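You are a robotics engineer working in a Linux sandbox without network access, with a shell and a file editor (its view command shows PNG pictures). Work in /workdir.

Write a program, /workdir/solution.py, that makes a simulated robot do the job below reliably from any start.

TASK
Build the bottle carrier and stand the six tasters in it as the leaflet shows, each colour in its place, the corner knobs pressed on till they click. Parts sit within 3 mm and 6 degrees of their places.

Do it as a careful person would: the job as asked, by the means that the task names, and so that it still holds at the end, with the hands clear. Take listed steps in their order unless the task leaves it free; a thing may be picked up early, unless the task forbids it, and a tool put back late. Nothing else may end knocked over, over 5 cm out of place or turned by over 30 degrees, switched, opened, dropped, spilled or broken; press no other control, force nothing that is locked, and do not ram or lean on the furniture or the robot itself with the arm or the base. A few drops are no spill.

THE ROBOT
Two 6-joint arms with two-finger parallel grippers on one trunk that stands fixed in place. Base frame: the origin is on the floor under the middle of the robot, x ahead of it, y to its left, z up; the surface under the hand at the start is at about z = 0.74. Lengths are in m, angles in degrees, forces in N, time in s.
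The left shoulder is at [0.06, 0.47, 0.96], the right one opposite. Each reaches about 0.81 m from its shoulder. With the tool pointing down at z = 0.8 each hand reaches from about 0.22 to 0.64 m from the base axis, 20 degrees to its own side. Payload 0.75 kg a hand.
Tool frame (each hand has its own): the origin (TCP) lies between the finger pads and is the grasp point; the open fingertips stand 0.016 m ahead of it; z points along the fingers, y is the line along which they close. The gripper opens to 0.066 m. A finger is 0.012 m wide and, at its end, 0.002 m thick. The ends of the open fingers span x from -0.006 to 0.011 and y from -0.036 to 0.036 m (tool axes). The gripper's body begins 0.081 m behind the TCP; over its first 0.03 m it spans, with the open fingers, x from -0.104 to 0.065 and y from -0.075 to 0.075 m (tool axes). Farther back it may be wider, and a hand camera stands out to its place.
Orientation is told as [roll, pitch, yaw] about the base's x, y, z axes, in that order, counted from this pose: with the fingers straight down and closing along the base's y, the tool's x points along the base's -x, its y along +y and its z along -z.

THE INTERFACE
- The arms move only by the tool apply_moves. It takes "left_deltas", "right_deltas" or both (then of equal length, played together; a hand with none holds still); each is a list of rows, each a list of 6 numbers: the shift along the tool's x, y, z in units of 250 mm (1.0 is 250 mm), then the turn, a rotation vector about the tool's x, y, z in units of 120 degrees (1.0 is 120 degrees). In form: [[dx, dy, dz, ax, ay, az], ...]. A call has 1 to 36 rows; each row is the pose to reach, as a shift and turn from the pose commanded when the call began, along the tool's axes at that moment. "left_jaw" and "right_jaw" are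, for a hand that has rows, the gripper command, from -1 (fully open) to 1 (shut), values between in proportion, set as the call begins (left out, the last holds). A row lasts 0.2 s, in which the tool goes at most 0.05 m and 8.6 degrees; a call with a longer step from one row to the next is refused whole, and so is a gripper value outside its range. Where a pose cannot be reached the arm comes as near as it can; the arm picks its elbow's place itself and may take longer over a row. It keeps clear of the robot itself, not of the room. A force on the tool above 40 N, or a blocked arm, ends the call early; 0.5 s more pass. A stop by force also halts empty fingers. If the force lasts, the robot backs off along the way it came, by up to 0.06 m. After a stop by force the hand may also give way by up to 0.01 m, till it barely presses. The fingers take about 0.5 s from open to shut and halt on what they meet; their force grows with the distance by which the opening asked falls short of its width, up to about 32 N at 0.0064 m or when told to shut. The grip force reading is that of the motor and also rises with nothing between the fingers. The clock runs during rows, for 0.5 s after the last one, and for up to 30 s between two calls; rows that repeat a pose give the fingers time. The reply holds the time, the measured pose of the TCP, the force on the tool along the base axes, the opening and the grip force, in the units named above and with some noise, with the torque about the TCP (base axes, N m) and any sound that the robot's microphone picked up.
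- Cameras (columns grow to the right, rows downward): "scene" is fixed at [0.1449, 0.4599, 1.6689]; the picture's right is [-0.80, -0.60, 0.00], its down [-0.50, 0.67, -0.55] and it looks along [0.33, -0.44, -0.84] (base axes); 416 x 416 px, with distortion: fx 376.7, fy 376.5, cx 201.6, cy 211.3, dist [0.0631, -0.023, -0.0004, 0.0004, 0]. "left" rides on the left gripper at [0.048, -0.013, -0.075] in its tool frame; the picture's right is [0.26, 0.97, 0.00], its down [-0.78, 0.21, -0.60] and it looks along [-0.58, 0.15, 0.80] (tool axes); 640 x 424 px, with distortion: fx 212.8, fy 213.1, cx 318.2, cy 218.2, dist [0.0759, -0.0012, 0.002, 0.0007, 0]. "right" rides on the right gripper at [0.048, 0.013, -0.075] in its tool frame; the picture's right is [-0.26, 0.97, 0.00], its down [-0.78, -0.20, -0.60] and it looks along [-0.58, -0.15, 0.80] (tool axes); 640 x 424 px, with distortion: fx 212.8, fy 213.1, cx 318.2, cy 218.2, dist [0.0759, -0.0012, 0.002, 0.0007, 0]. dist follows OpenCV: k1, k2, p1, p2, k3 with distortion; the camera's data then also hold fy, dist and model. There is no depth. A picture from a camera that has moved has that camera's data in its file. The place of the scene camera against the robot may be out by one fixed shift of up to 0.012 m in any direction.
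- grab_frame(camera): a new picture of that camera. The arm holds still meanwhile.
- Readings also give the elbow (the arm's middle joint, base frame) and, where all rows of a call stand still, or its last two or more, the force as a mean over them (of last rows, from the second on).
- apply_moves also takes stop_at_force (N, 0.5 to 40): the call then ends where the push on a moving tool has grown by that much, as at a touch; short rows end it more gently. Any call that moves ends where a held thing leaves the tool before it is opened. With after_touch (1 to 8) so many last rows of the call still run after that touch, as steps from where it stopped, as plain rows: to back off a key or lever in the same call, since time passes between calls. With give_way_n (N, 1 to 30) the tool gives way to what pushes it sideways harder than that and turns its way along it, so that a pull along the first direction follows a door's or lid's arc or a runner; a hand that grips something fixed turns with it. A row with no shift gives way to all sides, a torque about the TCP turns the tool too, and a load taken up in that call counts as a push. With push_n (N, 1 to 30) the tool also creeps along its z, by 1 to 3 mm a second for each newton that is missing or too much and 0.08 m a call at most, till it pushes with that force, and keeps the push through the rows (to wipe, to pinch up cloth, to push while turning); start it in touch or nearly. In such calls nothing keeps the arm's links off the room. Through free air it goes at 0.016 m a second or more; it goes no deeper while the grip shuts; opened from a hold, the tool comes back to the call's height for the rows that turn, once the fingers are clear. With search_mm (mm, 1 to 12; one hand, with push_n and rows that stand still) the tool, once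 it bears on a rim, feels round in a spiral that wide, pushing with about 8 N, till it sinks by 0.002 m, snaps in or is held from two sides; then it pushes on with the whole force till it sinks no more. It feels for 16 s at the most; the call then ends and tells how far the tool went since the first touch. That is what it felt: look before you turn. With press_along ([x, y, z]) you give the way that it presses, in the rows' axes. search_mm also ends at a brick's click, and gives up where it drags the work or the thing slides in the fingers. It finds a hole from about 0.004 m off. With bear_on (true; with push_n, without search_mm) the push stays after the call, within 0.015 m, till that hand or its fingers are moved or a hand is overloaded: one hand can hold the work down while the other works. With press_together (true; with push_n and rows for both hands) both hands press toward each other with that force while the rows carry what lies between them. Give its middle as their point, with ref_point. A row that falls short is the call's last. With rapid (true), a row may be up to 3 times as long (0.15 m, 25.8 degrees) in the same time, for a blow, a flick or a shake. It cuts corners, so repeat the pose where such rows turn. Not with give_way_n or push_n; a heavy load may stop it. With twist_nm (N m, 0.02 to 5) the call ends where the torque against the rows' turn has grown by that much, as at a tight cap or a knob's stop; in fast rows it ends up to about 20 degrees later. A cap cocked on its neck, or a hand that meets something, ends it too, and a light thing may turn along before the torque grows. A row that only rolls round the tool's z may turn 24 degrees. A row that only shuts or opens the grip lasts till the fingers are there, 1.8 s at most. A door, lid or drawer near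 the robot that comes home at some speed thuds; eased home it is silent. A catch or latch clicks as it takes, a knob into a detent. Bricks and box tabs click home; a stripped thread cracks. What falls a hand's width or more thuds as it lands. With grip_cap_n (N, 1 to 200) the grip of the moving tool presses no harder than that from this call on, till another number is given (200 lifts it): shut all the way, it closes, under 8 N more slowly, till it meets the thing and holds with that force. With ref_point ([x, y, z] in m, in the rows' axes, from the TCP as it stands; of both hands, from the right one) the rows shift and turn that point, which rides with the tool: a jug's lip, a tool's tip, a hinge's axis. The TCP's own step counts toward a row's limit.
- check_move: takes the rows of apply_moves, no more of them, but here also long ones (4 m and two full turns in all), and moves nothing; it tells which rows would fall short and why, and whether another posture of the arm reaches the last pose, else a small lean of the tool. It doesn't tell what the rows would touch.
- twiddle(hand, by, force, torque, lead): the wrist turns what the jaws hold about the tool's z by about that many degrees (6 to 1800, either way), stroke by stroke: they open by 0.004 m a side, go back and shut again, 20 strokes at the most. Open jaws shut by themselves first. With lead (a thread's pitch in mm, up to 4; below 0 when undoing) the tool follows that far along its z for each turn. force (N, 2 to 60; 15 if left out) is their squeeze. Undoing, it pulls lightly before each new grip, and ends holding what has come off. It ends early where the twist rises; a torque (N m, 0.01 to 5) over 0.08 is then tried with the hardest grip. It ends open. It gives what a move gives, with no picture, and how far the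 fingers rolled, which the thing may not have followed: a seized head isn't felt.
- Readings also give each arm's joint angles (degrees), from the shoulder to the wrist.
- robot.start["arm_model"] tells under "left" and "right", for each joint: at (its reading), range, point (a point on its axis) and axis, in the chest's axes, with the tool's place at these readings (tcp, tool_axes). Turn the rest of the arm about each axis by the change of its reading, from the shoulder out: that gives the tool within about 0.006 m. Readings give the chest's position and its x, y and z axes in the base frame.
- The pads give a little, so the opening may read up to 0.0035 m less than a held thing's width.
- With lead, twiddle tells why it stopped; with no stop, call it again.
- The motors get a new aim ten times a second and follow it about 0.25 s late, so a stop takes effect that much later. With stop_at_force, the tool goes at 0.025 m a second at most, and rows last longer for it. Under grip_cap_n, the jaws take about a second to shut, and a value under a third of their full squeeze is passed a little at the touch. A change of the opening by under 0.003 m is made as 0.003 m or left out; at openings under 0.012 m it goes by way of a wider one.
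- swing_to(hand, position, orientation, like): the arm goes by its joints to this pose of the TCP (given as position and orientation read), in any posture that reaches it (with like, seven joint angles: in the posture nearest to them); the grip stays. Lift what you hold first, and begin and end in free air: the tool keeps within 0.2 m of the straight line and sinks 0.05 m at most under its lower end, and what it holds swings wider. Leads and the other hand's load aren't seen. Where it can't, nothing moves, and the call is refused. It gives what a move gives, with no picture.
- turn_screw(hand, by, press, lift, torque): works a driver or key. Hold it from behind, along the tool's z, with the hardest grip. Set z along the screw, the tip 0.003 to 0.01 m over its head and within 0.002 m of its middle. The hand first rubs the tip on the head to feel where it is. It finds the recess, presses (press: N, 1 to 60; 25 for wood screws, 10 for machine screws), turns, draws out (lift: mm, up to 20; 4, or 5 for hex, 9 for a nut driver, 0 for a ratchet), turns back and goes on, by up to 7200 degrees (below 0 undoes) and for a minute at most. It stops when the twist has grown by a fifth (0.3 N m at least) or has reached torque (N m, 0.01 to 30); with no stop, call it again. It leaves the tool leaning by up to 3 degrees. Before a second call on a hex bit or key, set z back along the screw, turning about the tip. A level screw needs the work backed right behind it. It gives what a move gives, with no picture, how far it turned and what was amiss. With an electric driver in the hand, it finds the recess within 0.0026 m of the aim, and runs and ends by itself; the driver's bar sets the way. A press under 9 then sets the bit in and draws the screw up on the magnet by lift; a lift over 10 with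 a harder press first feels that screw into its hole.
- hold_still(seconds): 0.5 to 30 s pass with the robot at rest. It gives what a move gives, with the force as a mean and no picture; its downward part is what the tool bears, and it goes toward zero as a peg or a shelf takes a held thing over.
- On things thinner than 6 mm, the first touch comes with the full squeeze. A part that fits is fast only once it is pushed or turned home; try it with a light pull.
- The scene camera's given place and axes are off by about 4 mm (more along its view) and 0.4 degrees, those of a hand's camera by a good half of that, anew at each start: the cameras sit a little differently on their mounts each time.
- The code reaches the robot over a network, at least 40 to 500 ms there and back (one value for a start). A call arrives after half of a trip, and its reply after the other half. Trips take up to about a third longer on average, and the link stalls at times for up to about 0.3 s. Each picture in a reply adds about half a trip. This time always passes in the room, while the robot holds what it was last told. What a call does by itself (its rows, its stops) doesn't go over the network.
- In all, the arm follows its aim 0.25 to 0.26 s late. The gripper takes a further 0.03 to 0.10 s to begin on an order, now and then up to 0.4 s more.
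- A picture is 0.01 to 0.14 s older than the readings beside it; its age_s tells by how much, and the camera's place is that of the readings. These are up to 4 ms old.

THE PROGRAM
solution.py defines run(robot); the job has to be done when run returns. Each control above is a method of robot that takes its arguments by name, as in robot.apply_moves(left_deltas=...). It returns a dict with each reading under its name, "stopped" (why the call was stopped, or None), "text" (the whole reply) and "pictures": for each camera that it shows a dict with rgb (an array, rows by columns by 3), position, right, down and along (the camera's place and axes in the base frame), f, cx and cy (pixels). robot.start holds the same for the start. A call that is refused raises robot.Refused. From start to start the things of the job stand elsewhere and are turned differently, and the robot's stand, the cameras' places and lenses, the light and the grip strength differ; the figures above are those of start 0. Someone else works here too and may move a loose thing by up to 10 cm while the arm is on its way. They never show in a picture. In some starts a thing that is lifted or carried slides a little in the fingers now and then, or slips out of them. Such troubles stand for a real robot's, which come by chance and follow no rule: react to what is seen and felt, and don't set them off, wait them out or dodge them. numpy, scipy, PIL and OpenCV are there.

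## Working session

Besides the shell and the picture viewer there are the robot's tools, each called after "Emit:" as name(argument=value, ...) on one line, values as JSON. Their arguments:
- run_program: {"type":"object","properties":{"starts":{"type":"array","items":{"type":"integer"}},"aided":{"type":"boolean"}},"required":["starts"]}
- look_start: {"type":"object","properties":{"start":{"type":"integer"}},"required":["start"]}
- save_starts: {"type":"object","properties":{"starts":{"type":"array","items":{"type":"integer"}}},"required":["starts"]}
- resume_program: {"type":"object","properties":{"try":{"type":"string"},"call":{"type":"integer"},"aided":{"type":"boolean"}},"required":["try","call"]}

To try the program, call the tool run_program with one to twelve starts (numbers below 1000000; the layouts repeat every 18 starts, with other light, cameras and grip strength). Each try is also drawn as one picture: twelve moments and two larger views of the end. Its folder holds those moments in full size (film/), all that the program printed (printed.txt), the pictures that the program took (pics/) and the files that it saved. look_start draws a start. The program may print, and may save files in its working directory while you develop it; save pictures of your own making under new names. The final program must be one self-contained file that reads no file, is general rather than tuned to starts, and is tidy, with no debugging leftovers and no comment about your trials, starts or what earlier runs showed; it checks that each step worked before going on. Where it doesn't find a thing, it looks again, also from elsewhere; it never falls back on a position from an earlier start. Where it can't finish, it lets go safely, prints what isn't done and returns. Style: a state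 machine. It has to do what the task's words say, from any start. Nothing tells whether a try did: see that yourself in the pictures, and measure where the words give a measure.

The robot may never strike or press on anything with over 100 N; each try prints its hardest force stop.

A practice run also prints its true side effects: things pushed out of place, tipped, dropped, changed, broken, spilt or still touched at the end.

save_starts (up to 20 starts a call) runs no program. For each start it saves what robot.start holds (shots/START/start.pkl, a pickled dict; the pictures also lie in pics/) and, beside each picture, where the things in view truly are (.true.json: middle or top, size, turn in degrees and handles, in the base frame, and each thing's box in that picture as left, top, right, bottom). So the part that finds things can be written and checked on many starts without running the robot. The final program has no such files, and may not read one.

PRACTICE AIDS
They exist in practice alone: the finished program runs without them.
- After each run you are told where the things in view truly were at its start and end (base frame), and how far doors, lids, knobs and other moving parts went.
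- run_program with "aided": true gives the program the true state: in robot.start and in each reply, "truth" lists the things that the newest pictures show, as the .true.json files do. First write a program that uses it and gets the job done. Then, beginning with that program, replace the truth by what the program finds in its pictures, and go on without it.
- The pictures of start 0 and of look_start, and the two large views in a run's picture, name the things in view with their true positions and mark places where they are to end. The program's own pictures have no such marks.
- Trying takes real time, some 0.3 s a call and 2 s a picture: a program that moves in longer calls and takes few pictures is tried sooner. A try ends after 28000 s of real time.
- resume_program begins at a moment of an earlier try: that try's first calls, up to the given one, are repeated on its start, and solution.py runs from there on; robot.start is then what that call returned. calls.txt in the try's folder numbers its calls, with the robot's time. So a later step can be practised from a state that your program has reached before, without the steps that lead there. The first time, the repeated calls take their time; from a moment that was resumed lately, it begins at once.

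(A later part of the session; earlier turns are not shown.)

```bash
cd /workdir/dev; export OMP_NUM_THREADS=1; timeout 570 python t_plan.py 0 10 8 13 14 9 1 4 15 11 2>&1 | sed 's/eL.*lL3.0 sL3.0 sL3.0//' | cut -c1-200
```

```text
0 41s [360.  40.]-0  kR3/8 kR3/8 kR4/24 kR13/64~ kL5/8 rR3/8 yR3/16 gR4/24 gR2/0 yR2/0 rR3/8
10 112s [370.  50.]-175  kR2/0 kR3/16 kR11/80~ kR3/8 rR3/8~ yR2/0~ kR8/0~ kL6/24 rR3/8 yR3/16 gR4/24 gR2/0 yR3/8 rR3/16
8 122s aside:gre3 [360.  40.]3  kR2/0 kR4/24 kR9/56~ kR3/8 kR20/72~ kR6/32 rR3/8 yR3/16 gR4/24 rR3/8 gR8/48~ gR2/0 yR12/120~ yR8/48~ yR3/0
13 96s [360.  50.]6  kR2/0 kR3/8 kR3/16 kR7/32 rR3/8 yR3/16 gR4/24 gR2/0 yR13/120~ yR9/48~ yR3/8 rR18/111~ rR9/48~ rR3/16
14 129s [360.  40.]60  kR2/0 kR2/0 kR6/32 kR6/32 gR2/0 yR3/8 rR12/93~ rR9/48~ rL3/16 yR3/8 rR11/93~ rR8/48~ rR2/0 gR14/120~ gR9/48~ gL3/16
9 85s [400. 100.]-1  kR2/0 kL3/16 kR4/24 kL5/0 rR5/32 gR5/0~ gL3/8 yR7/40 gR3/16 rR7/40 yR11/93~ yR9/48~ yL3/8
1 89s [360.  40.]4  kR2/0 kR3/8 kR8/32 gR2/0~ kR6/32 rR3/8 yR3/16 gR4/24 gR2/0 rL3/8 yR16/129~ yR8/48~ yR3/0
4 37s [360.  40.]68  kR2/0 kR3/0 kR4/24 kR6/32 gR2/0 yR3/8 rR4/24 yR3/8 gR4/24 rR14/120~ rR8/48~ rR2/0
15 47s [360.  50.]-9  kR2/0 kR3/8 kR3/16 kR10/0~ kR6/32 rR3/16 yR4/16 gR4/24 gR2/0 rR3/8 yR10/57~ yR3/8
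```

Emit:
run_program(starts=[18,21,27,28], aided=true)

```text
start 18: the program ran to its end; ended at 1827 s after 850 calls; force stops 0; side effects: none; picture: runs/033_start18/film.png
truly, at the start (base frame, m): carrier base middle [0.419, 0.043, 0.782], turned 22.0 degrees; side slat middle [0.332, 0.337, 0.765], turned -90.0 degrees; side slat middle [0.368, 0.337, 0.765], turned -90.0 degrees; side slat middle [0.404, 0.337, 0.765], turned -90.0 degrees; side slat middle [0.44, 0.336, 0.765], turned -90.0 degrees; long divider middle [0.476, 0.336, 0.772], turned -90.0 degrees; short divider middle [0.512, 0.336, 0.772], turned -90.0 degrees; short divider middle [0.548, 0.336, 0.772], turned -90.0 degrees; end board middle [0.584, 0.336, 0.78], turned -90.0 degrees; end board middle [0.62, 0.336, 0.78], turned -90.0 degrees; berry taster bottle middle [0.625, -0.239, 0.788], turned 167.0 degrees; lime taster bottle middle [0.544, -0.379, 0.798], turned 40.0 degrees; lime taster bottle middle [0.425, -0.23, 0.798], turned -108.0 degrees; ginger taster bottle middle [0.621, -0.387, 0.788], turned -149.0 degrees; berry taster bottle middle [0.286, -0.166, 0.788], turned 64.0 degrees; corner knob middle [0.305, -0.231, 0.748], turned -2.0 degrees
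truly, at the end (base frame, m): carrier base middle [0.364, 0.041, 0.782], turned 1.0 degrees; side slat middle [0.364, 0.095, 0.769], turned 1.0 degrees; side slat middle [0.365, -0.014, 0.769], turned 1.0 degrees; side slat middle [0.364, 0.095, 0.799], turned -179.0 degrees; side slat middle [0.364, -0.014, 0.799], turned 1.0 degrees; long divider middle [0.364, 0.041, 0.776], turned 1.0 degrees; short divider middle [0.338, 0.04, 0.776], turned 91.0 degrees; short divider middle [0.391, 0.04, 0.776], turned 91.0 degrees; end board middle [0.284, 0.039, 0.784], turned 91.0 degrees; end board middle [0.445, 0.041, 0.784], turned -89.0 degrees; berry taster bottle middle [0.418, 0.015, 0.802], turned -178.0 degrees; ginger taster bottle middle [0.365, 0.015, 0.802], turned 130.0 degrees; lime taster bottle middle [0.417, 0.069, 0.802], turned 85.0 degrees; lime taster bottle middle [0.312, 0.015, 0.802], turned -104.0 degrees; ginger taster bottle middle [0.364, 0.068, 0.802], turned -104.0 degrees; berry taster bottle middle [0.31, 0.066, 0.802], turned -29.0 degrees
pick: the fingers missed the slat
pick: the right arm didn't get there: stopped in row 5 (right hand): the held thing left the tool; the commanded pose is now the measured one

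start 21: the program ran to its end; ended at 2520 s after 928 calls; force stops 0; side effects: carrier bottle1 is still touched; picture: runs/033_start21/film.png
truly, at the start (base frame, m): carrier base middle [0.478, 0.111, 0.782], turned 82.0 degrees; side slat middle [0.297, 0.428, 0.765], turned -90.0 degrees; side slat middle [0.333, 0.428, 0.765], turned -90.0 degrees; side slat middle [0.369, 0.428, 0.765], turned -90.0 degrees; side slat middle [0.405, 0.428, 0.765], turned -90.0 degrees; long divider middle [0.441, 0.428, 0.772], turned -90.0 degrees; short divider middle [0.477, 0.428, 0.772], turned -90.0 degrees; short divider middle [0.513, 0.429, 0.772], turned -90.0 degrees; end board middle [0.549, 0.429, 0.78], turned -90.0 degrees; end board middle [0.585, 0.429, 0.78], turned -90.0 degrees; berry taster bottle middle [0.623, -0.148, 0.788], turned 156.0 degrees; ginger taster bottle middle [0.308, -0.071, 0.788], turned -98.0 degrees; lime taster bottle middle [0.417, -0.075, 0.798], turned -34.0 degrees; lime taster bottle middle [0.557, 0.031, 0.762], turned -180.0 degrees; ginger taster bottle middle [0.543, -0.243, 0.798], turned 0.0 degrees; berry taster bottle middle [0.465, -0.239, 0.798], turned 103.0 degrees
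truly, at the end (base frame, m): carrier base middle [0.336, 0.069, 0.782], turned 82.0 degrees; side slat middle [0.39, 0.062, 0.769], turned -98.0 degrees; side slat middle [0.283, 0.076, 0.769], turned -98.0 degrees; side slat middle [0.39, 0.062, 0.799], turned -98.0 degrees; side slat middle [0.283, 0.077, 0.799], turned -98.0 degrees; long divider middle [0.336, 0.07, 0.776], turned -98.0 degrees; short divider middle [0.333, 0.044, 0.776], turned 173.0 degrees; short divider middle [0.34, 0.096, 0.776], turned 173.0 degrees; end board middle [0.347, 0.15, 0.784], turned -8.0 degrees; end board middle [0.326, -0.011, 0.784], turned -8.0 degrees; berry taster bottle middle [0.623, -0.148, 0.788], turned 156.0 degrees; ginger taster bottle middle [0.364, 0.066, 0.841], turned 9.0 degrees; lime taster bottle middle [0.355, 0.016, 0.802], turned 147.0 degrees; lime taster bottle middle [0.594, 0.053, 0.788], turned 89.0 degrees; ginger taster bottle middle [0.295, -0.273, 0.788], turned 0.0 degrees; berry taster bottle middle [0.465, -0.239, 0.798], turned 103.0 degrees
press: the right arm didn't get there: it fell short
dip: the base isn't where it was
dip: the base isn't where it was
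dip: the base isn't where it was
dip: the base isn't where it was
dip: the base isn't where it was

start 27: the program ran to its end; ended at 2080 s after 919 calls; force stops 0; side effects: none; picture: runs/033_start27/film.png
truly, at the start (base frame, m): carrier base middle [0.504, 0.204, 0.782], turned 66.0 degrees; side slat middle [0.36, 0.469, 0.765], turned -94.0 degrees; side slat middle [0.396, 0.466, 0.765], turned -94.0 degrees; side slat middle [0.432, 0.464, 0.765], turned -94.0 degrees; side slat middle [0.468, 0.461, 0.765], turned -94.0 degrees; long divider middle [0.504, 0.458, 0.772], turned -94.0 degrees; short divider middle [0.54, 0.456, 0.772], turned -94.0 degrees; short divider middle [0.576, 0.453, 0.772], turned -94.0 degrees; end board middle [0.612, 0.45, 0.78], turned -94.0 degrees; end board middle [0.648, 0.447, 0.78], turned -94.0 degrees; berry taster bottle middle [0.584, -0.104, 0.798], turned 82.0 degrees; ginger taster bottle middle [0.308, -0.185, 0.762], turned 93.0 degrees; lime taster bottle middle [0.58, -0.204, 0.798], turned 63.0 degrees; lime taster bottle middle [0.51, -0.226, 0.798], turned 78.0 degrees; ginger taster bottle middle [0.66, -0.099, 0.788], turned 179.0 degrees; berry taster bottle middle [0.606, -0.015, 0.798], turned -24.0 degrees
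truly, at the end (base frame, m): carrier base middle [0.408, 0.1, 0.782], turned 0.0 degrees; side slat middle [0.408, 0.155, 0.769], turned 0.0 degrees; side slat middle [0.409, 0.046, 0.769], turned 0.0 degrees; side slat middle [0.408, 0.155, 0.799], turned 0.0 degrees; side slat middle [0.408, 0.046, 0.799], turned 0.0 degrees; long divider middle [0.409, 0.1, 0.776], turned 0.0 degrees; short divider middle [0.382, 0.1, 0.776], turned -91.0 degrees; short divider middle [0.434, 0.101, 0.776], turned -90.0 degrees; end board middle [0.327, 0.1, 0.784], turned 90.0 degrees; end board middle [0.488, 0.1, 0.784], turned 90.0 degrees; berry taster bottle middle [0.358, 0.127, 0.802], turned 142.0 degrees; ginger taster bottle middle [0.407, 0.074, 0.802], turned 88.0 degrees; lime taster bottle middle [0.356, 0.074, 0.802], turned 108.0 degrees; lime taster bottle middle [0.461, 0.126, 0.802], turned -177.0 degrees; ginger taster bottle middle [0.41, 0.129, 0.802], turned -166.0 degrees; berry taster bottle middle [0.463, 0.074, 0.802], turned -24.0 degrees
place_base: the base isn't where it was
press: the right arm didn't get there: it fell short

start 28: the program ran to its end; ended at 2711 s after 1126 calls; force stops 0; side effects: none; picture: runs/033_start28/film.png
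truly, at the start (base frame, m): carrier base middle [0.425, 0.036, 0.782], turned -24.0 degrees; side slat middle [0.29, 0.326, 0.765], turned -89.0 degrees; side slat middle [0.326, 0.327, 0.765], turned -89.0 degrees; side slat middle [0.362, 0.328, 0.765], turned -89.0 degrees; side slat middle [0.398, 0.329, 0.765], turned -89.0 degrees; long divider middle [0.434, 0.329, 0.772], turned -89.0 degrees; short divider middle [0.47, 0.33, 0.772], turned -89.0 degrees; short divider middle [0.506, 0.331, 0.772], turned -89.0 degrees; end board middle [0.542, 0.332, 0.78], turned -89.0 degrees; end board middle [0.578, 0.332, 0.78], turned -89.0 degrees; berry taster bottle middle [0.616, -0.24, 0.788], turned -12.0 degrees; ginger taster bottle middle [0.436, -0.35, 0.798], turned -79.0 degrees; lime taster bottle middle [0.51, -0.312, 0.798], turned 138.0 degrees; lime taster bottle middle [0.427, -0.245, 0.798], turned 92.0 degrees; ginger taster bottle middle [0.563, -0.39, 0.798], turned -55.0 degrees; berry taster bottle middle [0.306, -0.264, 0.788], turned 178.0 degrees
truly, at the end (base frame, m): carrier base middle [0.367, 0.055, 0.782], turned 7.0 degrees; side slat middle [0.361, 0.109, 0.769], turned 7.0 degrees; side slat middle [0.374, 0.002, 0.769], turned 7.0 degrees; side slat middle [0.36, 0.109, 0.799], turned 7.0 degrees; side slat middle [0.374, 0.001, 0.799], turned 7.0 degrees; long divider middle [0.368, 0.056, 0.776], turned 7.0 degrees; short divider middle [0.342, 0.052, 0.776], turned 97.0 degrees; short divider middle [0.393, 0.059, 0.776], turned 98.0 degrees; end board middle [0.287, 0.045, 0.784], turned 97.0 degrees; end board middle [0.448, 0.065, 0.784], turned 97.0 degrees; berry taster bottle middle [0.314, 0.074, 0.802], turned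 50.0 degrees; ginger taster bottle middle [0.364, 0.081, 0.802], turned 41.0 degrees; lime taster bottle middle [0.32, 0.026, 0.802], turned 138.0 degrees; lime taster bottle middle [0.414, 0.088, 0.802], turned -44.0 degrees; ginger taster bottle middle [0.371, 0.029, 0.802], turned -25.0 degrees; berry taster bottle middle [0.423, 0.035, 0.802], turned 24.0 degrees
pick: the fingers missed the knob
set_down: the knob isn't where it was
press: the right arm didn't get there: it fell short
```

```bash
cd /workdir; cat > dev/stat.py <<'E'
import sys,pickle,glob,collections,re
for d in sorted(glob.glob('/workdir/runs/%03d_*'%int(sys.argv[1]))):
    try: L=pickle.load(open(d+'/log.pkl','rb'))
    except Exception: print(d,'no log'); continue
    c=L['cpu']; T=collections.Counter()
    for a,b in zip(c,c[1:]): T[a[0]]+=b[1]-a[1]
    n=collections.Counter(m[1] for m in L['marks']); S=L['said']
    print(d[14:],'cpu %.0f wall %.0f mem %d'%(c[-1][1],c[-1][3]-c[0][3],c[-1][2]),'picks',n['pick'],'retries',n['inspect']-n['bring'],'snaps',sum('snap' in s for s in S),'thuds',sum('thud' in s for s in S),'last',L['marks'][-1][1],'' if len(sys.argv)<3 else {k:round(v) for k,v in T.most_common(7)})
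    last=''
    for s in S:
        if s.startswith('['): last=s
        if s.startswith(('TROUBLE','ERROR')) or 'SOUND' in s and 'snap' not in s: print('   ',last,s[:110].replace('\n','|'))
E
python dev/stat.py 33 1
```

```text
033_start18 cpu 160 wall 852 mem 420 picks 22 retries 0 snaps 4 thuds 0 last finish {'choose': 49, 'take_stock': 24, 'calibrate': 21, 'place_base': 18, 'dip': 13, 'lower': 8, 'aim': 8}
    [233 pick slat l pic79] TROUBLE pick the fingers missed the slat
    [678 pick green bottle r pic205] TROUBLE pick the right arm didn't get there: stopped in row 5 (right hand): the held thing left the tool; the 
033_start21 cpu 387 wall 1328 mem 469 picks 18 retries 10 snaps 4 thuds 0 last recover {'place_base': 125, 'choose': 86, 'calibrate': 47, 'reroute': 24, 'take_stock': 22, 'inspect': 19, 'dip': 19}
    [750 press knob r pic228] TROUBLE press the right arm didn't get there: it fell short
    [872 dip yellow bottle l pic267] TROUBLE dip the base isn't where it was
    [885 dip yellow bottle l pic272] TROUBLE dip the base isn't where it was
    [898 dip yellow bottle l pic277] TROUBLE dip the base isn't where it was
    [912 dip yellow bottle l pic282] TROUBLE dip the base isn't where it was
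    [924 dip yellow bottle l pic287] TROUBLE dip the base isn't where it was
033_start27 cpu 241 wall 1010 mem 436 picks 22 retries 0 snaps 4 thuds 0 last finish {'choose': 97, 'calibrate': 46, 'take_stock': 23, 'place_base': 21, 'dip': 13, 'lower': 9, 'aim': 8}
    [64 place_base  pic29] TROUBLE place_base the base isn't where it was
    [587 press knob r pic180] TROUBLE press the right arm didn't get there: it fell short
033_start28 cpu 378 wall 1443 mem 441 picks 25 retries 12 snaps 4 thuds 0 last finish {'choose': 251, 'take_stock': 27, 'calibrate': 20, 'place_base': 16, 'dip': 13, 'lower': 13, 'aim': 11}
    [527 pick knob r pic153] TROUBLE pick the fingers missed the knob
    [634 set_down knob r pic185] TROUBLE set_down the knob isn't where it was
    [864 press knob r pic246] TROUBLE press the right arm didn't get there: it fell short
```

```bash
cd /workdir; wc -l dev/src/*.py
```

```text
  106 dev/src/10_geometry.py
  220 dev/src/20_shapes.py
  218 dev/src/30_vision.py
  257 dev/src/40_arm.py
   70 dev/src/50_calibration.py
  230 dev/src/60_finding.py
  309 dev/src/70_planning.py
  474 dev/src/80_job.py
 1884 total
```

```bash
cd /workdir; cat dev/src/80_job.py
```

```text
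# ---------------------------------------------------------------- the job

# Points of the table to look at, as (x, y, yaw of the hand in degrees).
SURVEY = {"left": [(0.35, 0.33, 0), (0.56, 0.33, 0), (0.48, 0.36, -90), (0.50, 0.14, -90), (0.55, 0.10, -10),
                   (0.34, 0.10, -10)],
          "right": [(0.31, -0.32, 0), (0.47, -0.32, 0), (0.62, -0.32, 0), (0.56, -0.37, 90), (0.38, -0.37, 70),
                    (0.47, -0.20, 90), (0.56, -0.06, 100), (0.61, -0.14, 10), (0.46, -0.10, 10), (0.31, -0.10, 10),
                    (0.40, -0.12, -80)]}
# Views of the base that exercise the wrist, as (distance, yaw from outward, lean, sway), the last three in degrees.
GAUGING = [(0.20, 0, 0, 0), (0.16, 75, 0, 15), (0.17, 145, 10, 0), (0.14, 20, 30, -15), (0.16, -75, 0, -15),
           (0.14, -130, 10, 10)]
# Slanting views, which show how high a part sits.
CHECKING = [(0.13, 30, 25, -25), (0.13, -30, 25, 25)]
MOST_TROUBLES, MOST_LEGS = 14, 70


class Job:
    """The state machine: each state is a method that returns the next one."""

    def __init__(self, robot):
        self.left, self.right = self.arms = [Arm(robot, "left"), Arm(robot, "right")]
        self.calibration, self.scene = Calibration(self.arms), Scene()
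        self.views, self.surveys, self.drags, self.legs, self.troubles = {}, 0, 0, 0, 0
        self.base_placed = False
        self.leg = self.goal = self.offset = self.in_hand = self.attempts = None

    def step(self, state):
        try:
            return state()
        except Exception as trouble:
            print(f"{state.__name__}: {trouble}")
            self.troubles += 1
            if state == self.finish:
                return None
            return self.recover if self.troubles < MOST_TROUBLES else self.finish

    # ---- looking

    def park(self, arm):
        if distance(arm.tool(), arm.parking) > 0.02:
            arm.travel(arm.parking)

    def use(self, arm):
        """Takes the other arm out of the way."""
        self.park(self.left if arm is self.right else self.right)
        return arm

    def pictures(self, arm, poses):
        shots = []
        for pose in poses:
            if pose is not None:
                self.use(arm).travel(pose)
                shots.append(arm.picture())
        return shots

    def look_round(self, arm, point, views):
        outward = np.arctan2(*(point - arm.shoulder)[1::-1])
        return self.pictures(arm, [arm.viewpoint(point, away, outward + yaw * DEG, lean * DEG, sway * DEG)
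                                   for away, yaw, lean, sway in views])

    def gauge(self, arm, shots=()):
        """Calibrates the arm on the base, with some close views and the given pictures."""
        calibration, earlier = self.calibration, list(self.calibration.sightings)
        close = self.look_round(arm, calibration.base[:3, 3] + 0.03 * UP, GAUGING)
        for shot in close:
            found = fit_base_loosely(shot, [calibration.base])
            if found.score > 0.75 and found.count > 150 and upright(found.pose):
                calibration.see_base(shot, found)
                calibration.update()
        calibration.sightings = list(earlier)
        for shot in [*close, *shots]:
            found = fit(BASE, calibration.base, [shot], spread(4, 1), (5, 3, 2, 2))
            if found.score > 0.75 and found.count > 150:
                calibration.see_base(shot, found)
        calibration.update()
        self.scene.base.put(calibration.base)
        if len(calibration.sightings) < len(earlier) + 2:
            raise Trouble(f"the {arm.side} camera doesn't show the base clearly")
        return close

    def find_carrier(self, shots):
        """Corrects the base's pose by pictures in which it shows with what is in it."""
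        scene, base = self.scene, self.scene.base
        others = scene.others(base, *scene.load_of(base), self.thing if self.holding else None)
        if self.holding:
            others.append((self.thing.shape, shots[-1].tool @ self.in_hand))
        found = refit(scene.laden(base), base.pose, shots, spread((8, 8, 0.7), (0.2, 0.2, 3)), others, 0.65)
        if found.score < 0.5:
            raise Trouble("the base isn't where it was")
        base.put(found.pose)
        return found

    def find_again(self, thing, shots):
        """Corrects the pose of a thing that should be about where it was."""
        scene, doubt = self.scene, spread((6, 6, 2 if upright(thing.pose) else 6), (3, 3, 0.01))
        if thing.bearer is scene.rack:
            scene.rack.put(refit(scene.laden(scene.rack), scene.rack.pose, shots, spread((8, 8, 1), (0.3, 0.3, 2))).pose)
            doubt = spread((3, 0.7, 0.4), (2, 0.3, 0.7))
        elif thing.bearer is scene.base:
            doubt = spread(2, (2, 2, 2 if isinstance(thing.shape, Boxes) else 0.01))
        found = refit(thing.shape, thing.pose, shots, doubt, scene.others(thing), 0.6)
        if found.score < 0.45 or found.count < 20:
            raise Trouble(f"the {thing.name} isn't where it was")
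        thing.put(found.pose, thing.bearer, thing.place)
        return found

    def find_slab(self, slab, shots, seek):
        """Finds the rack or the tray; once known, it counts as moved only where the pictures clearly say so."""
        if slab.pose is None:
            found = seek()
            if found.score < 0.55:
                raise Trouble(f"the {slab.name} doesn't show")
        else:
            shape = self.scene.laden(slab)
            found = fit(shape, slab.pose, clearest(shots, shape, slab.pose, 6), spread((3, 3, 1), 0.3))
            elsewhere = seek() if found.score < 0.55 else found
            if elsewhere.score > max(found.score + 0.2, 0.6) and distance(elsewhere.pose, slab.pose) < 0.13:
                found = elsewhere
        slab.put(found.pose)

    def find_in_hand(self, shot, margin):
        found = fit_held(self.thing.shape, self.in_hand, shot, self.scene.others(self.thing), margin)
        self.in_hand = found.pose
        return found

    def observe(self, margin=0.12):
        """Looks at the held thing and at the carrier under it; tells whether the thing has moved in the fingers."""
        shot, before = self.arm.picture(), self.in_hand
        self.find_carrier([shot])
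        self.find_in_hand(shot, margin)
        ends = np.array([[-1, 0, -1], [1, 0, -1]]) * self.thing.shape.half
        return np.linalg.norm(carry(self.in_hand, ends) - carry(before, ends), axis=1).max() > 2.5 * MM

    # ---- the thing being moved, and its place

    @property
    def thing(self):
        return self.leg.thing

    @property
    def arm(self):
        return self.leg.arm

    @property
    def holding(self):
        return self.in_hand is not None

    @property
    def fitting(self):
        return fitting_of(self.thing.shape)

    @property
    def foot(self):
        """The middle of the held thing's underside, in the tool frame."""
        return self.in_hand @ shift(z=-self.thing.shape.half[Z])

    @property
    def entry(self):
        """The held thing's pose as it meets the mouth of its place."""
        above = self.fitting.rim + self.thing.shape.half[Z] - self.goal[Z, 3]
        return self.scene.base.pose @ self.goal @ shift(z=above) @ self.offset

    @property
    def inspection(self):
        """A tool pose near the entry at which the held thing shows against the plain floor of the base."""
        aside = 0.022 if isinstance(self.thing.shape, Boxes) else 0
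        return self.arm.raised(self.entry @ shift(aside) @ inverse(self.in_hand), self.fitting.lift + 8 * MM)

    def height_over(self, pose):
        """How much higher than at the pose the two ends of the held thing's underside are."""
        half = self.thing.shape.half
        ends = np.array([[-half[X], 0, -half[Z]], [half[X], 0, -half[Z]]])
        return carry(inverse(pose) @ self.arm.tool() @ self.in_hand, ends)[:, Z] + half[Z]

    def follow_leg(self, leg):
        self.leg, self.legs = leg, self.legs + 1
        self.goal = inverse(self.scene.base.pose) @ leg.end
        self.attempts, self.offset = 0, np.eye(4)

    def try_again(self, complaint):
        """Counts a failed attempt, and shifts the next one a little in case the pictures mislead."""
        self.attempts += 1
        if self.attempts > 10:
            raise Trouble(complaint)
        self.offset = shift(*CHANCE.uniform(-1, 1, 2) * min(self.attempts - 1, 4) * 0.3 * MM)
        return self.inspect

    def grasp(self):
        """Shuts the fingers, and tells whether the thing is between them."""
        return max(self.leg.grip.width - 4 * MM, 1.5 * MM) < self.arm.jaws(0) < self.leg.grip.width + 2 * MM

    def let_go(self):
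        self.in_hand, self.arm.load = None, []
        self.arm.jaws(opening_for(self.leg.grip))

    def withdraw(self, arm):
        """Lifts the empty hand clear of everything and opens it."""
        arm.follow(arm.way_up(arm.tool(), 0.012), learn=False)
        arm.jaws(OPEN)

    # ---- states: getting ready

    def start(self):
        for arm in self.arms:
            arm.swing(arm.solve(arm.parking))
        return self.survey

    def survey(self):
        """Takes pictures of the whole table, from other places each time."""
        for arm in self.arms:
            spots = SURVEY[arm.side] + CHANCE.uniform(-1, 1, (len(SURVEY[arm.side]), 3)) * (0.03, 0.03, 30) * bool(self.surveys)
            self.views[arm] = self.pictures(arm, [arm.viewpoint(np.array([x, y, TABLE]), 0.25, yaw * DEG)
                                                  for x, y, yaw in spots])
        self.surveys += 1
        return self.take_stock if self.scene.load_of(self.scene.base) else self.calibrate

    def calibrate(self):
        """Finds the bare base, and lets both arms learn their errors on it."""
        calibration, shots = self.calibration, self.views[self.left]
        for arm in self.arms:
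            if arm not in calibration.fingers:
                calibration.see_fingers(self.views[arm])
        base = find_base(shots)
        for guess in slab_guesses(shots, BASE, ("base",)):
            if base is None:
                base = find_base(self.look_round(self.left, guess[:3, 3], GAUGING[::3]))
        if base is None:
            raise Trouble("the base doesn't show")
        calibration.new_spot(base)
        for arm in self.arms:
            self.views[arm] += self.gauge(arm, self.views[arm])
        self.base_placed = False
        return self.take_stock

    def take_stock(self):
        """Finds all the things in the pictures of the last survey."""
        scene, left, right = self.scene, self.views[self.left], self.views[self.right]
        scene.outline = table_outline(left + right)
        self.find_slab(scene.rack, left, lambda: find_rack(left, scene.laden(scene.rack)))
        self.find_slab(scene.tray, right, lambda: find_tray(right, [(RACK, scene.rack.pose), (BASE, scene.base.pose)]))
        if scene.load_of(scene.base):
            self.find_carrier(self.look_round(self.left, scene.base.pose[:3, 3] + 0.04 * UP, GAUGING[:2]))
        for thing in [thing for thing in scene.loose if isinstance(thing.shape, Lathe)]:
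            views = open_views(left + right, thing.shape, thing.pose, scene.others(thing, scene.tray), 4)
            found = fit(thing.shape, thing.pose, views, spread(3, (3, 3, 0.01)), others=scene.others(thing))
            if found.score < 0.55 or thing.shape is BOTTLE and colour_of(found.pose, views) != thing.name:
                scene.things.remove(thing)
        for bottle in find_bottles(right, scene.others(), scene.lacking(BOTTLE)):
            scene.things.append(Thing(colour_of(bottle.pose, right), bottle.pose))
        for knob in find_knobs(right, scene.others(), scene.outline, scene.lacking(KNOB)):
            scene.things.append(Thing("knob", knob.pose))
        for thing in scene.loose:
            if not thing.bearer:
                scene.set_free(thing, thing.pose)
        if sorted(thing.name for thing in scene.loose) != sorted(place.name for place in scene.vacant):
            raise Trouble("some parts don't show")
        return self.choose

    def place_base(self):
        """Draws the base by a post to where both arms can work on it; first takes things out of its way."""
        scene = self.scene
        path, blocking = scene.base_path(self.left, self.right)
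        leg = scene.way_aside(self.arms, blocking, [(BASE, pose) for pose in path[::3]])
        if leg:
            self.follow_leg(leg)
            return self.pick
        if len(path) == 1 or self.drags > 3:
            if (scene.base.pose[:3, 3] - self.right.shoulder) @ scene.base.pose[:3, Y] < 0:
                scene.base.put(scene.base.pose @ turn(Z, np.pi))
            self.base_placed = True
            return self.choose
        arm, hold = scene.drag_hold(self.arms, path)
        self.use(arm).jaws(DRAG_OPENING)
        arm.travel(shift(z=0.035) @ scene.base.pose @ hold)
        self.find_carrier([arm.picture()])
        arm.line(scene.base.pose @ hold, pace=0.01)
        if not 0.016 < arm.jaws(0) < 0.022:
            raise Trouble("the fingers missed the base's post")
        self.drags += 1
        arm.follow(arm.solve(path @ hold))
        self.calibration.new_spot(arm.tool() @ inverse(hold))
        arm.jaws(DRAG_OPENING)
        self.withdraw(arm)
        for arm in self.arms[::-1]:
            self.gauge(arm)
        return self.place_base

    # ---- states: moving one thing

    def choose(self):
        """Picks the next thing, where it goes and how it gets there."""
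        if not self.scene.vacant or self.legs > MOST_LEGS:
            return self.finish
        if not self.base_placed:
            return self.place_base
        self.follow_leg(self.scene.next_leg(self.arms))
        return self.pick

    def pick(self):
        arm, thing, grip = self.use(self.arm), self.thing, self.leg.grip
        hold = inverse(thing.pose) @ self.leg.start @ grip.hold
        arm.jaws(opening_for(grip))
        arm.travel(arm.raised(thing.pose @ hold, 0.07))
        shots = [arm.picture()]
        self.find_again(thing, shots)
        arm.line(arm.raised(thing.pose @ hold, 0.028))
        shots.append(arm.picture())
        self.find_again(thing, shots)
        if thing.shape is BOTTLE and colour_of(thing.pose, shots) not in (thing.name, None):
            raise Trouble(f"this is no {thing.name}")
        self.scene.failed.append(thing.pose @ hold)
        arm.settle(thing.pose @ hold, 1.2 * MM)
        if not self.grasp():
            raise Trouble(f"the fingers missed the {thing.name}")
        self.scene.failed.pop()
        self.in_hand = between_pads(inverse(arm.tool()) @ thing.pose @ hold @ inverse(grip.hold))
        arm.load, arm.clicked = [carry(self.in_hand, thing.shape.skin)], False
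        thing.put(thing.pose)
        arm.line(arm.raised(arm.tool(), 0.02), pace=0.01)
        return self.bring if self.leg.place else self.set_down

    def set_down(self):
        """Sets the thing down on a free spot."""
        arm, thing, end = self.arm, self.thing, self.leg.end
        arm.travel(arm.raised(end @ inverse(self.in_hand), 0.025))
        self.find_in_hand(arm.picture(), 0.03)
        arm.line(shift(z=-1.5 * MM) @ end @ inverse(self.in_hand), pace=0.005, learn=False)
        self.let_go()
        thing.put(on_table(*end[:2, 3]) @ shift(z=self.scene.floor(end[:3, 3]) - TABLE + KNOB.half[Z])
                  if thing.shape is KNOB else end)
        self.withdraw(arm)
        self.find_again(thing, [arm.picture()])
        self.scene.set_free(thing, thing.pose)
        return self.choose

    def bring(self):
        """Carries the thing to above its place."""
        self.arm.travel(self.inspection)
        return self.inspect

    def inspect(self):
        """Measures how the thing sits in the fingers."""
        arm = self.arm
        if distance(arm.tool(), self.inspection) > 6 * MM:
            arm.line(shift(z=self.inspection[Z, 3] - arm.tool()[Z, 3]) @ arm.tool(), learn=False)
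            arm.line(self.inspection)
        self.observe(-1)
        return self.aim

    def aim(self):
        arm, fitting = self.arm, self.fitting
        for _ in range(4):
            arm.take_aim(self.entry @ inverse(self.in_hand), self.foot, fitting.tolerance, fitting.lift)
            if self.observe():
                return self.try_again(f"the {self.thing.name} keeps moving in the fingers")
            if arm.poised(self.entry @ inverse(self.in_hand), self.foot, 1.7 * fitting.tolerance):
                break
        return self.dip

    def dip(self):
        """Sets the thing into the mouth of its place, and makes sure that no end sits up on the rim."""
        arm = self.arm
        arm.dip(self.height_over(self.entry).mean() + 10 * MM, self.foot)
        self.observe(0.06)
        entered = self.height_over(self.entry).max() < -3 * MM
        if entered and self.thing.shape is not KNOB:
            arm.line(self.entry @ shift(z=-22 * MM) @ inverse(self.in_hand), pace=0.004, learn=False)
            self.observe()
            entered = self.height_over(self.entry).max() < -12 * MM
        return self.lower if entered else self.try_again(f"the {self.thing.name} doesn't enter its place")

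    def lower(self):
        """Lets the thing down till it stands on its seat; eases it up and down again where it catches."""
        arm, proud = self.arm, 2 * MM * (self.thing.shape is KNOB)
        for _ in range(4):
            goal = self.scene.base.pose @ self.goal
            for beyond in (1.5 * MM, 3.5 * MM):
                arm.line(shift(z=-beyond) @ goal @ inverse(self.in_hand), pace=0.004, learn=False)
                if self.height_over(goal).mean() < proud + 0.3 * MM:
                    break
            self.observe(0.2)
            if self.height_over(goal).mean() < proud + 2 * MM:
                break
            arm.line(shift(z=self.height_over(goal).mean() + 6 * MM) @ goal @ inverse(self.in_hand), learn=False)
            self.observe(0.2)
        self.let_go()
        self.thing.put(self.scene.base.pose @ self.goal, self.scene.base, self.leg.place)
        return self.press if self.thing.shape is KNOB else self.check

    def press(self):
        """Presses the knob with the shut fingertips, harder and harder till it clicks."""
        arm, knob = self.arm, self.thing
        tip = shift((4.75 - 3 * np.sign(arm.tool()[Z, X]) * (abs(arm.tool()[Z, X]) > 0.1)) * MM, 0, 15.5 * MM)
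        for _ in range(3):
            if arm.clicked:
                break
            arm.line(shift(z=knob.pose[Z, 3] + 0.018 - (arm.tool() @ tip)[Z, 3]) @ arm.tool(), pace=0.01, learn=False)
            arm.jaws(0)
            self.find_carrier([arm.picture()])
            touch = frame(arm.tool()[:3, :3], knob.pose[:3, 3] + 0.009 * UP) @ inverse(tip)
            arm.settle(shift(z=5 * MM) @ touch, 1.5 * MM)
            arm.line(shift(z=-1.5 * MM) @ touch, pace=0.004, learn=False)
            joints = arm.joints
            for force in range(10, 31, 4):
                arm.press(joints, -force * UP, tip)
                if arm.clicked or distance(arm.tool() @ tip, touch @ tip) > 9 * MM:
                    break
            arm.press(joints, 0 * UP, tip)
        if not arm.clicked:
            print("a knob didn't click")
        return self.check

    def check(self):
        """Looks whether the thing sits where it belongs; if not, it counts as loose again."""
        arm, thing, base = self.arm, self.thing, self.scene.base
        self.withdraw(arm)
        shots = self.look_round(arm, thing.pose[:3, 3], CHECKING)
        self.find_carrier(shots)
        self.find_again(thing, shots)
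        miss = gap(self.goal, thing.seat)
        if np.linalg.norm(miss[:3]) < 3.5 * MM and np.linalg.norm(miss[3:]) < 5 * DEG or arm.clicked:
            thing.put(base.pose @ self.goal, base, thing.place)
        else:
            thing.put(thing.pose)
        return self.choose

    # ---- states: after trouble, and at the end

    def recover(self):
        """Gets the hands clear; goes on with a thing that is still held, or else looks at everything anew."""
        if self.holding and not self.grasp():
            self.let_go()
        if self.holding:
            return self.reroute
        for arm in self.arms:
            arm.jaws(min(arm.opening + 10 * MM, OPEN))
            self.withdraw(arm)
            arm.swing(arm.joints)
        if self.leg and self.thing in self.scene.loose and isinstance(self.thing.shape, Lathe):
            self.scene.things.remove(self.thing)
        return self.survey

    def reroute(self):
        """Plans anew for the held thing, as it now sits in the fingers."""
        arm, thing, scene = self.arm, self.thing, self.scene
        arm.follow(arm.way_up(arm.tool(), 0.012), learn=False)
        shots = self.look_round(arm, scene.base.pose[:3, 3] + 0.04 * UP, GAUGING[:1])
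        self.find_in_hand(shots[0], 0.03)
        self.find_carrier(shots)
        thing.put(arm.tool() @ self.in_hand)
        rests = scene.rests(thing)
        goals = self.base_placed and scene.goals_for(thing) or [(pose, None) for pose in rests]
        leg = scene.route(sorted(self.arms, key=lambda other: other is not arm), thing, goals, rests,
                          Grip(inverse(self.in_hand), self.leg.grip.width, 0))
        if leg is None:
            raise Trouble(f"there is no way on with the {thing.name}")
        self.follow_leg(leg._replace(start=self.leg.start))
        return self.bring if leg.place else self.set_down

    def finish(self):
        for arm in self.arms:
            self.park(arm)
        for place in self.scene.vacant:
            print(f"not done: the {place.name} of step {place.step}")
        return None


def run(robot):
    job = Job(robot)
    state = job.start
    while state:
        state = job.step(state)
```

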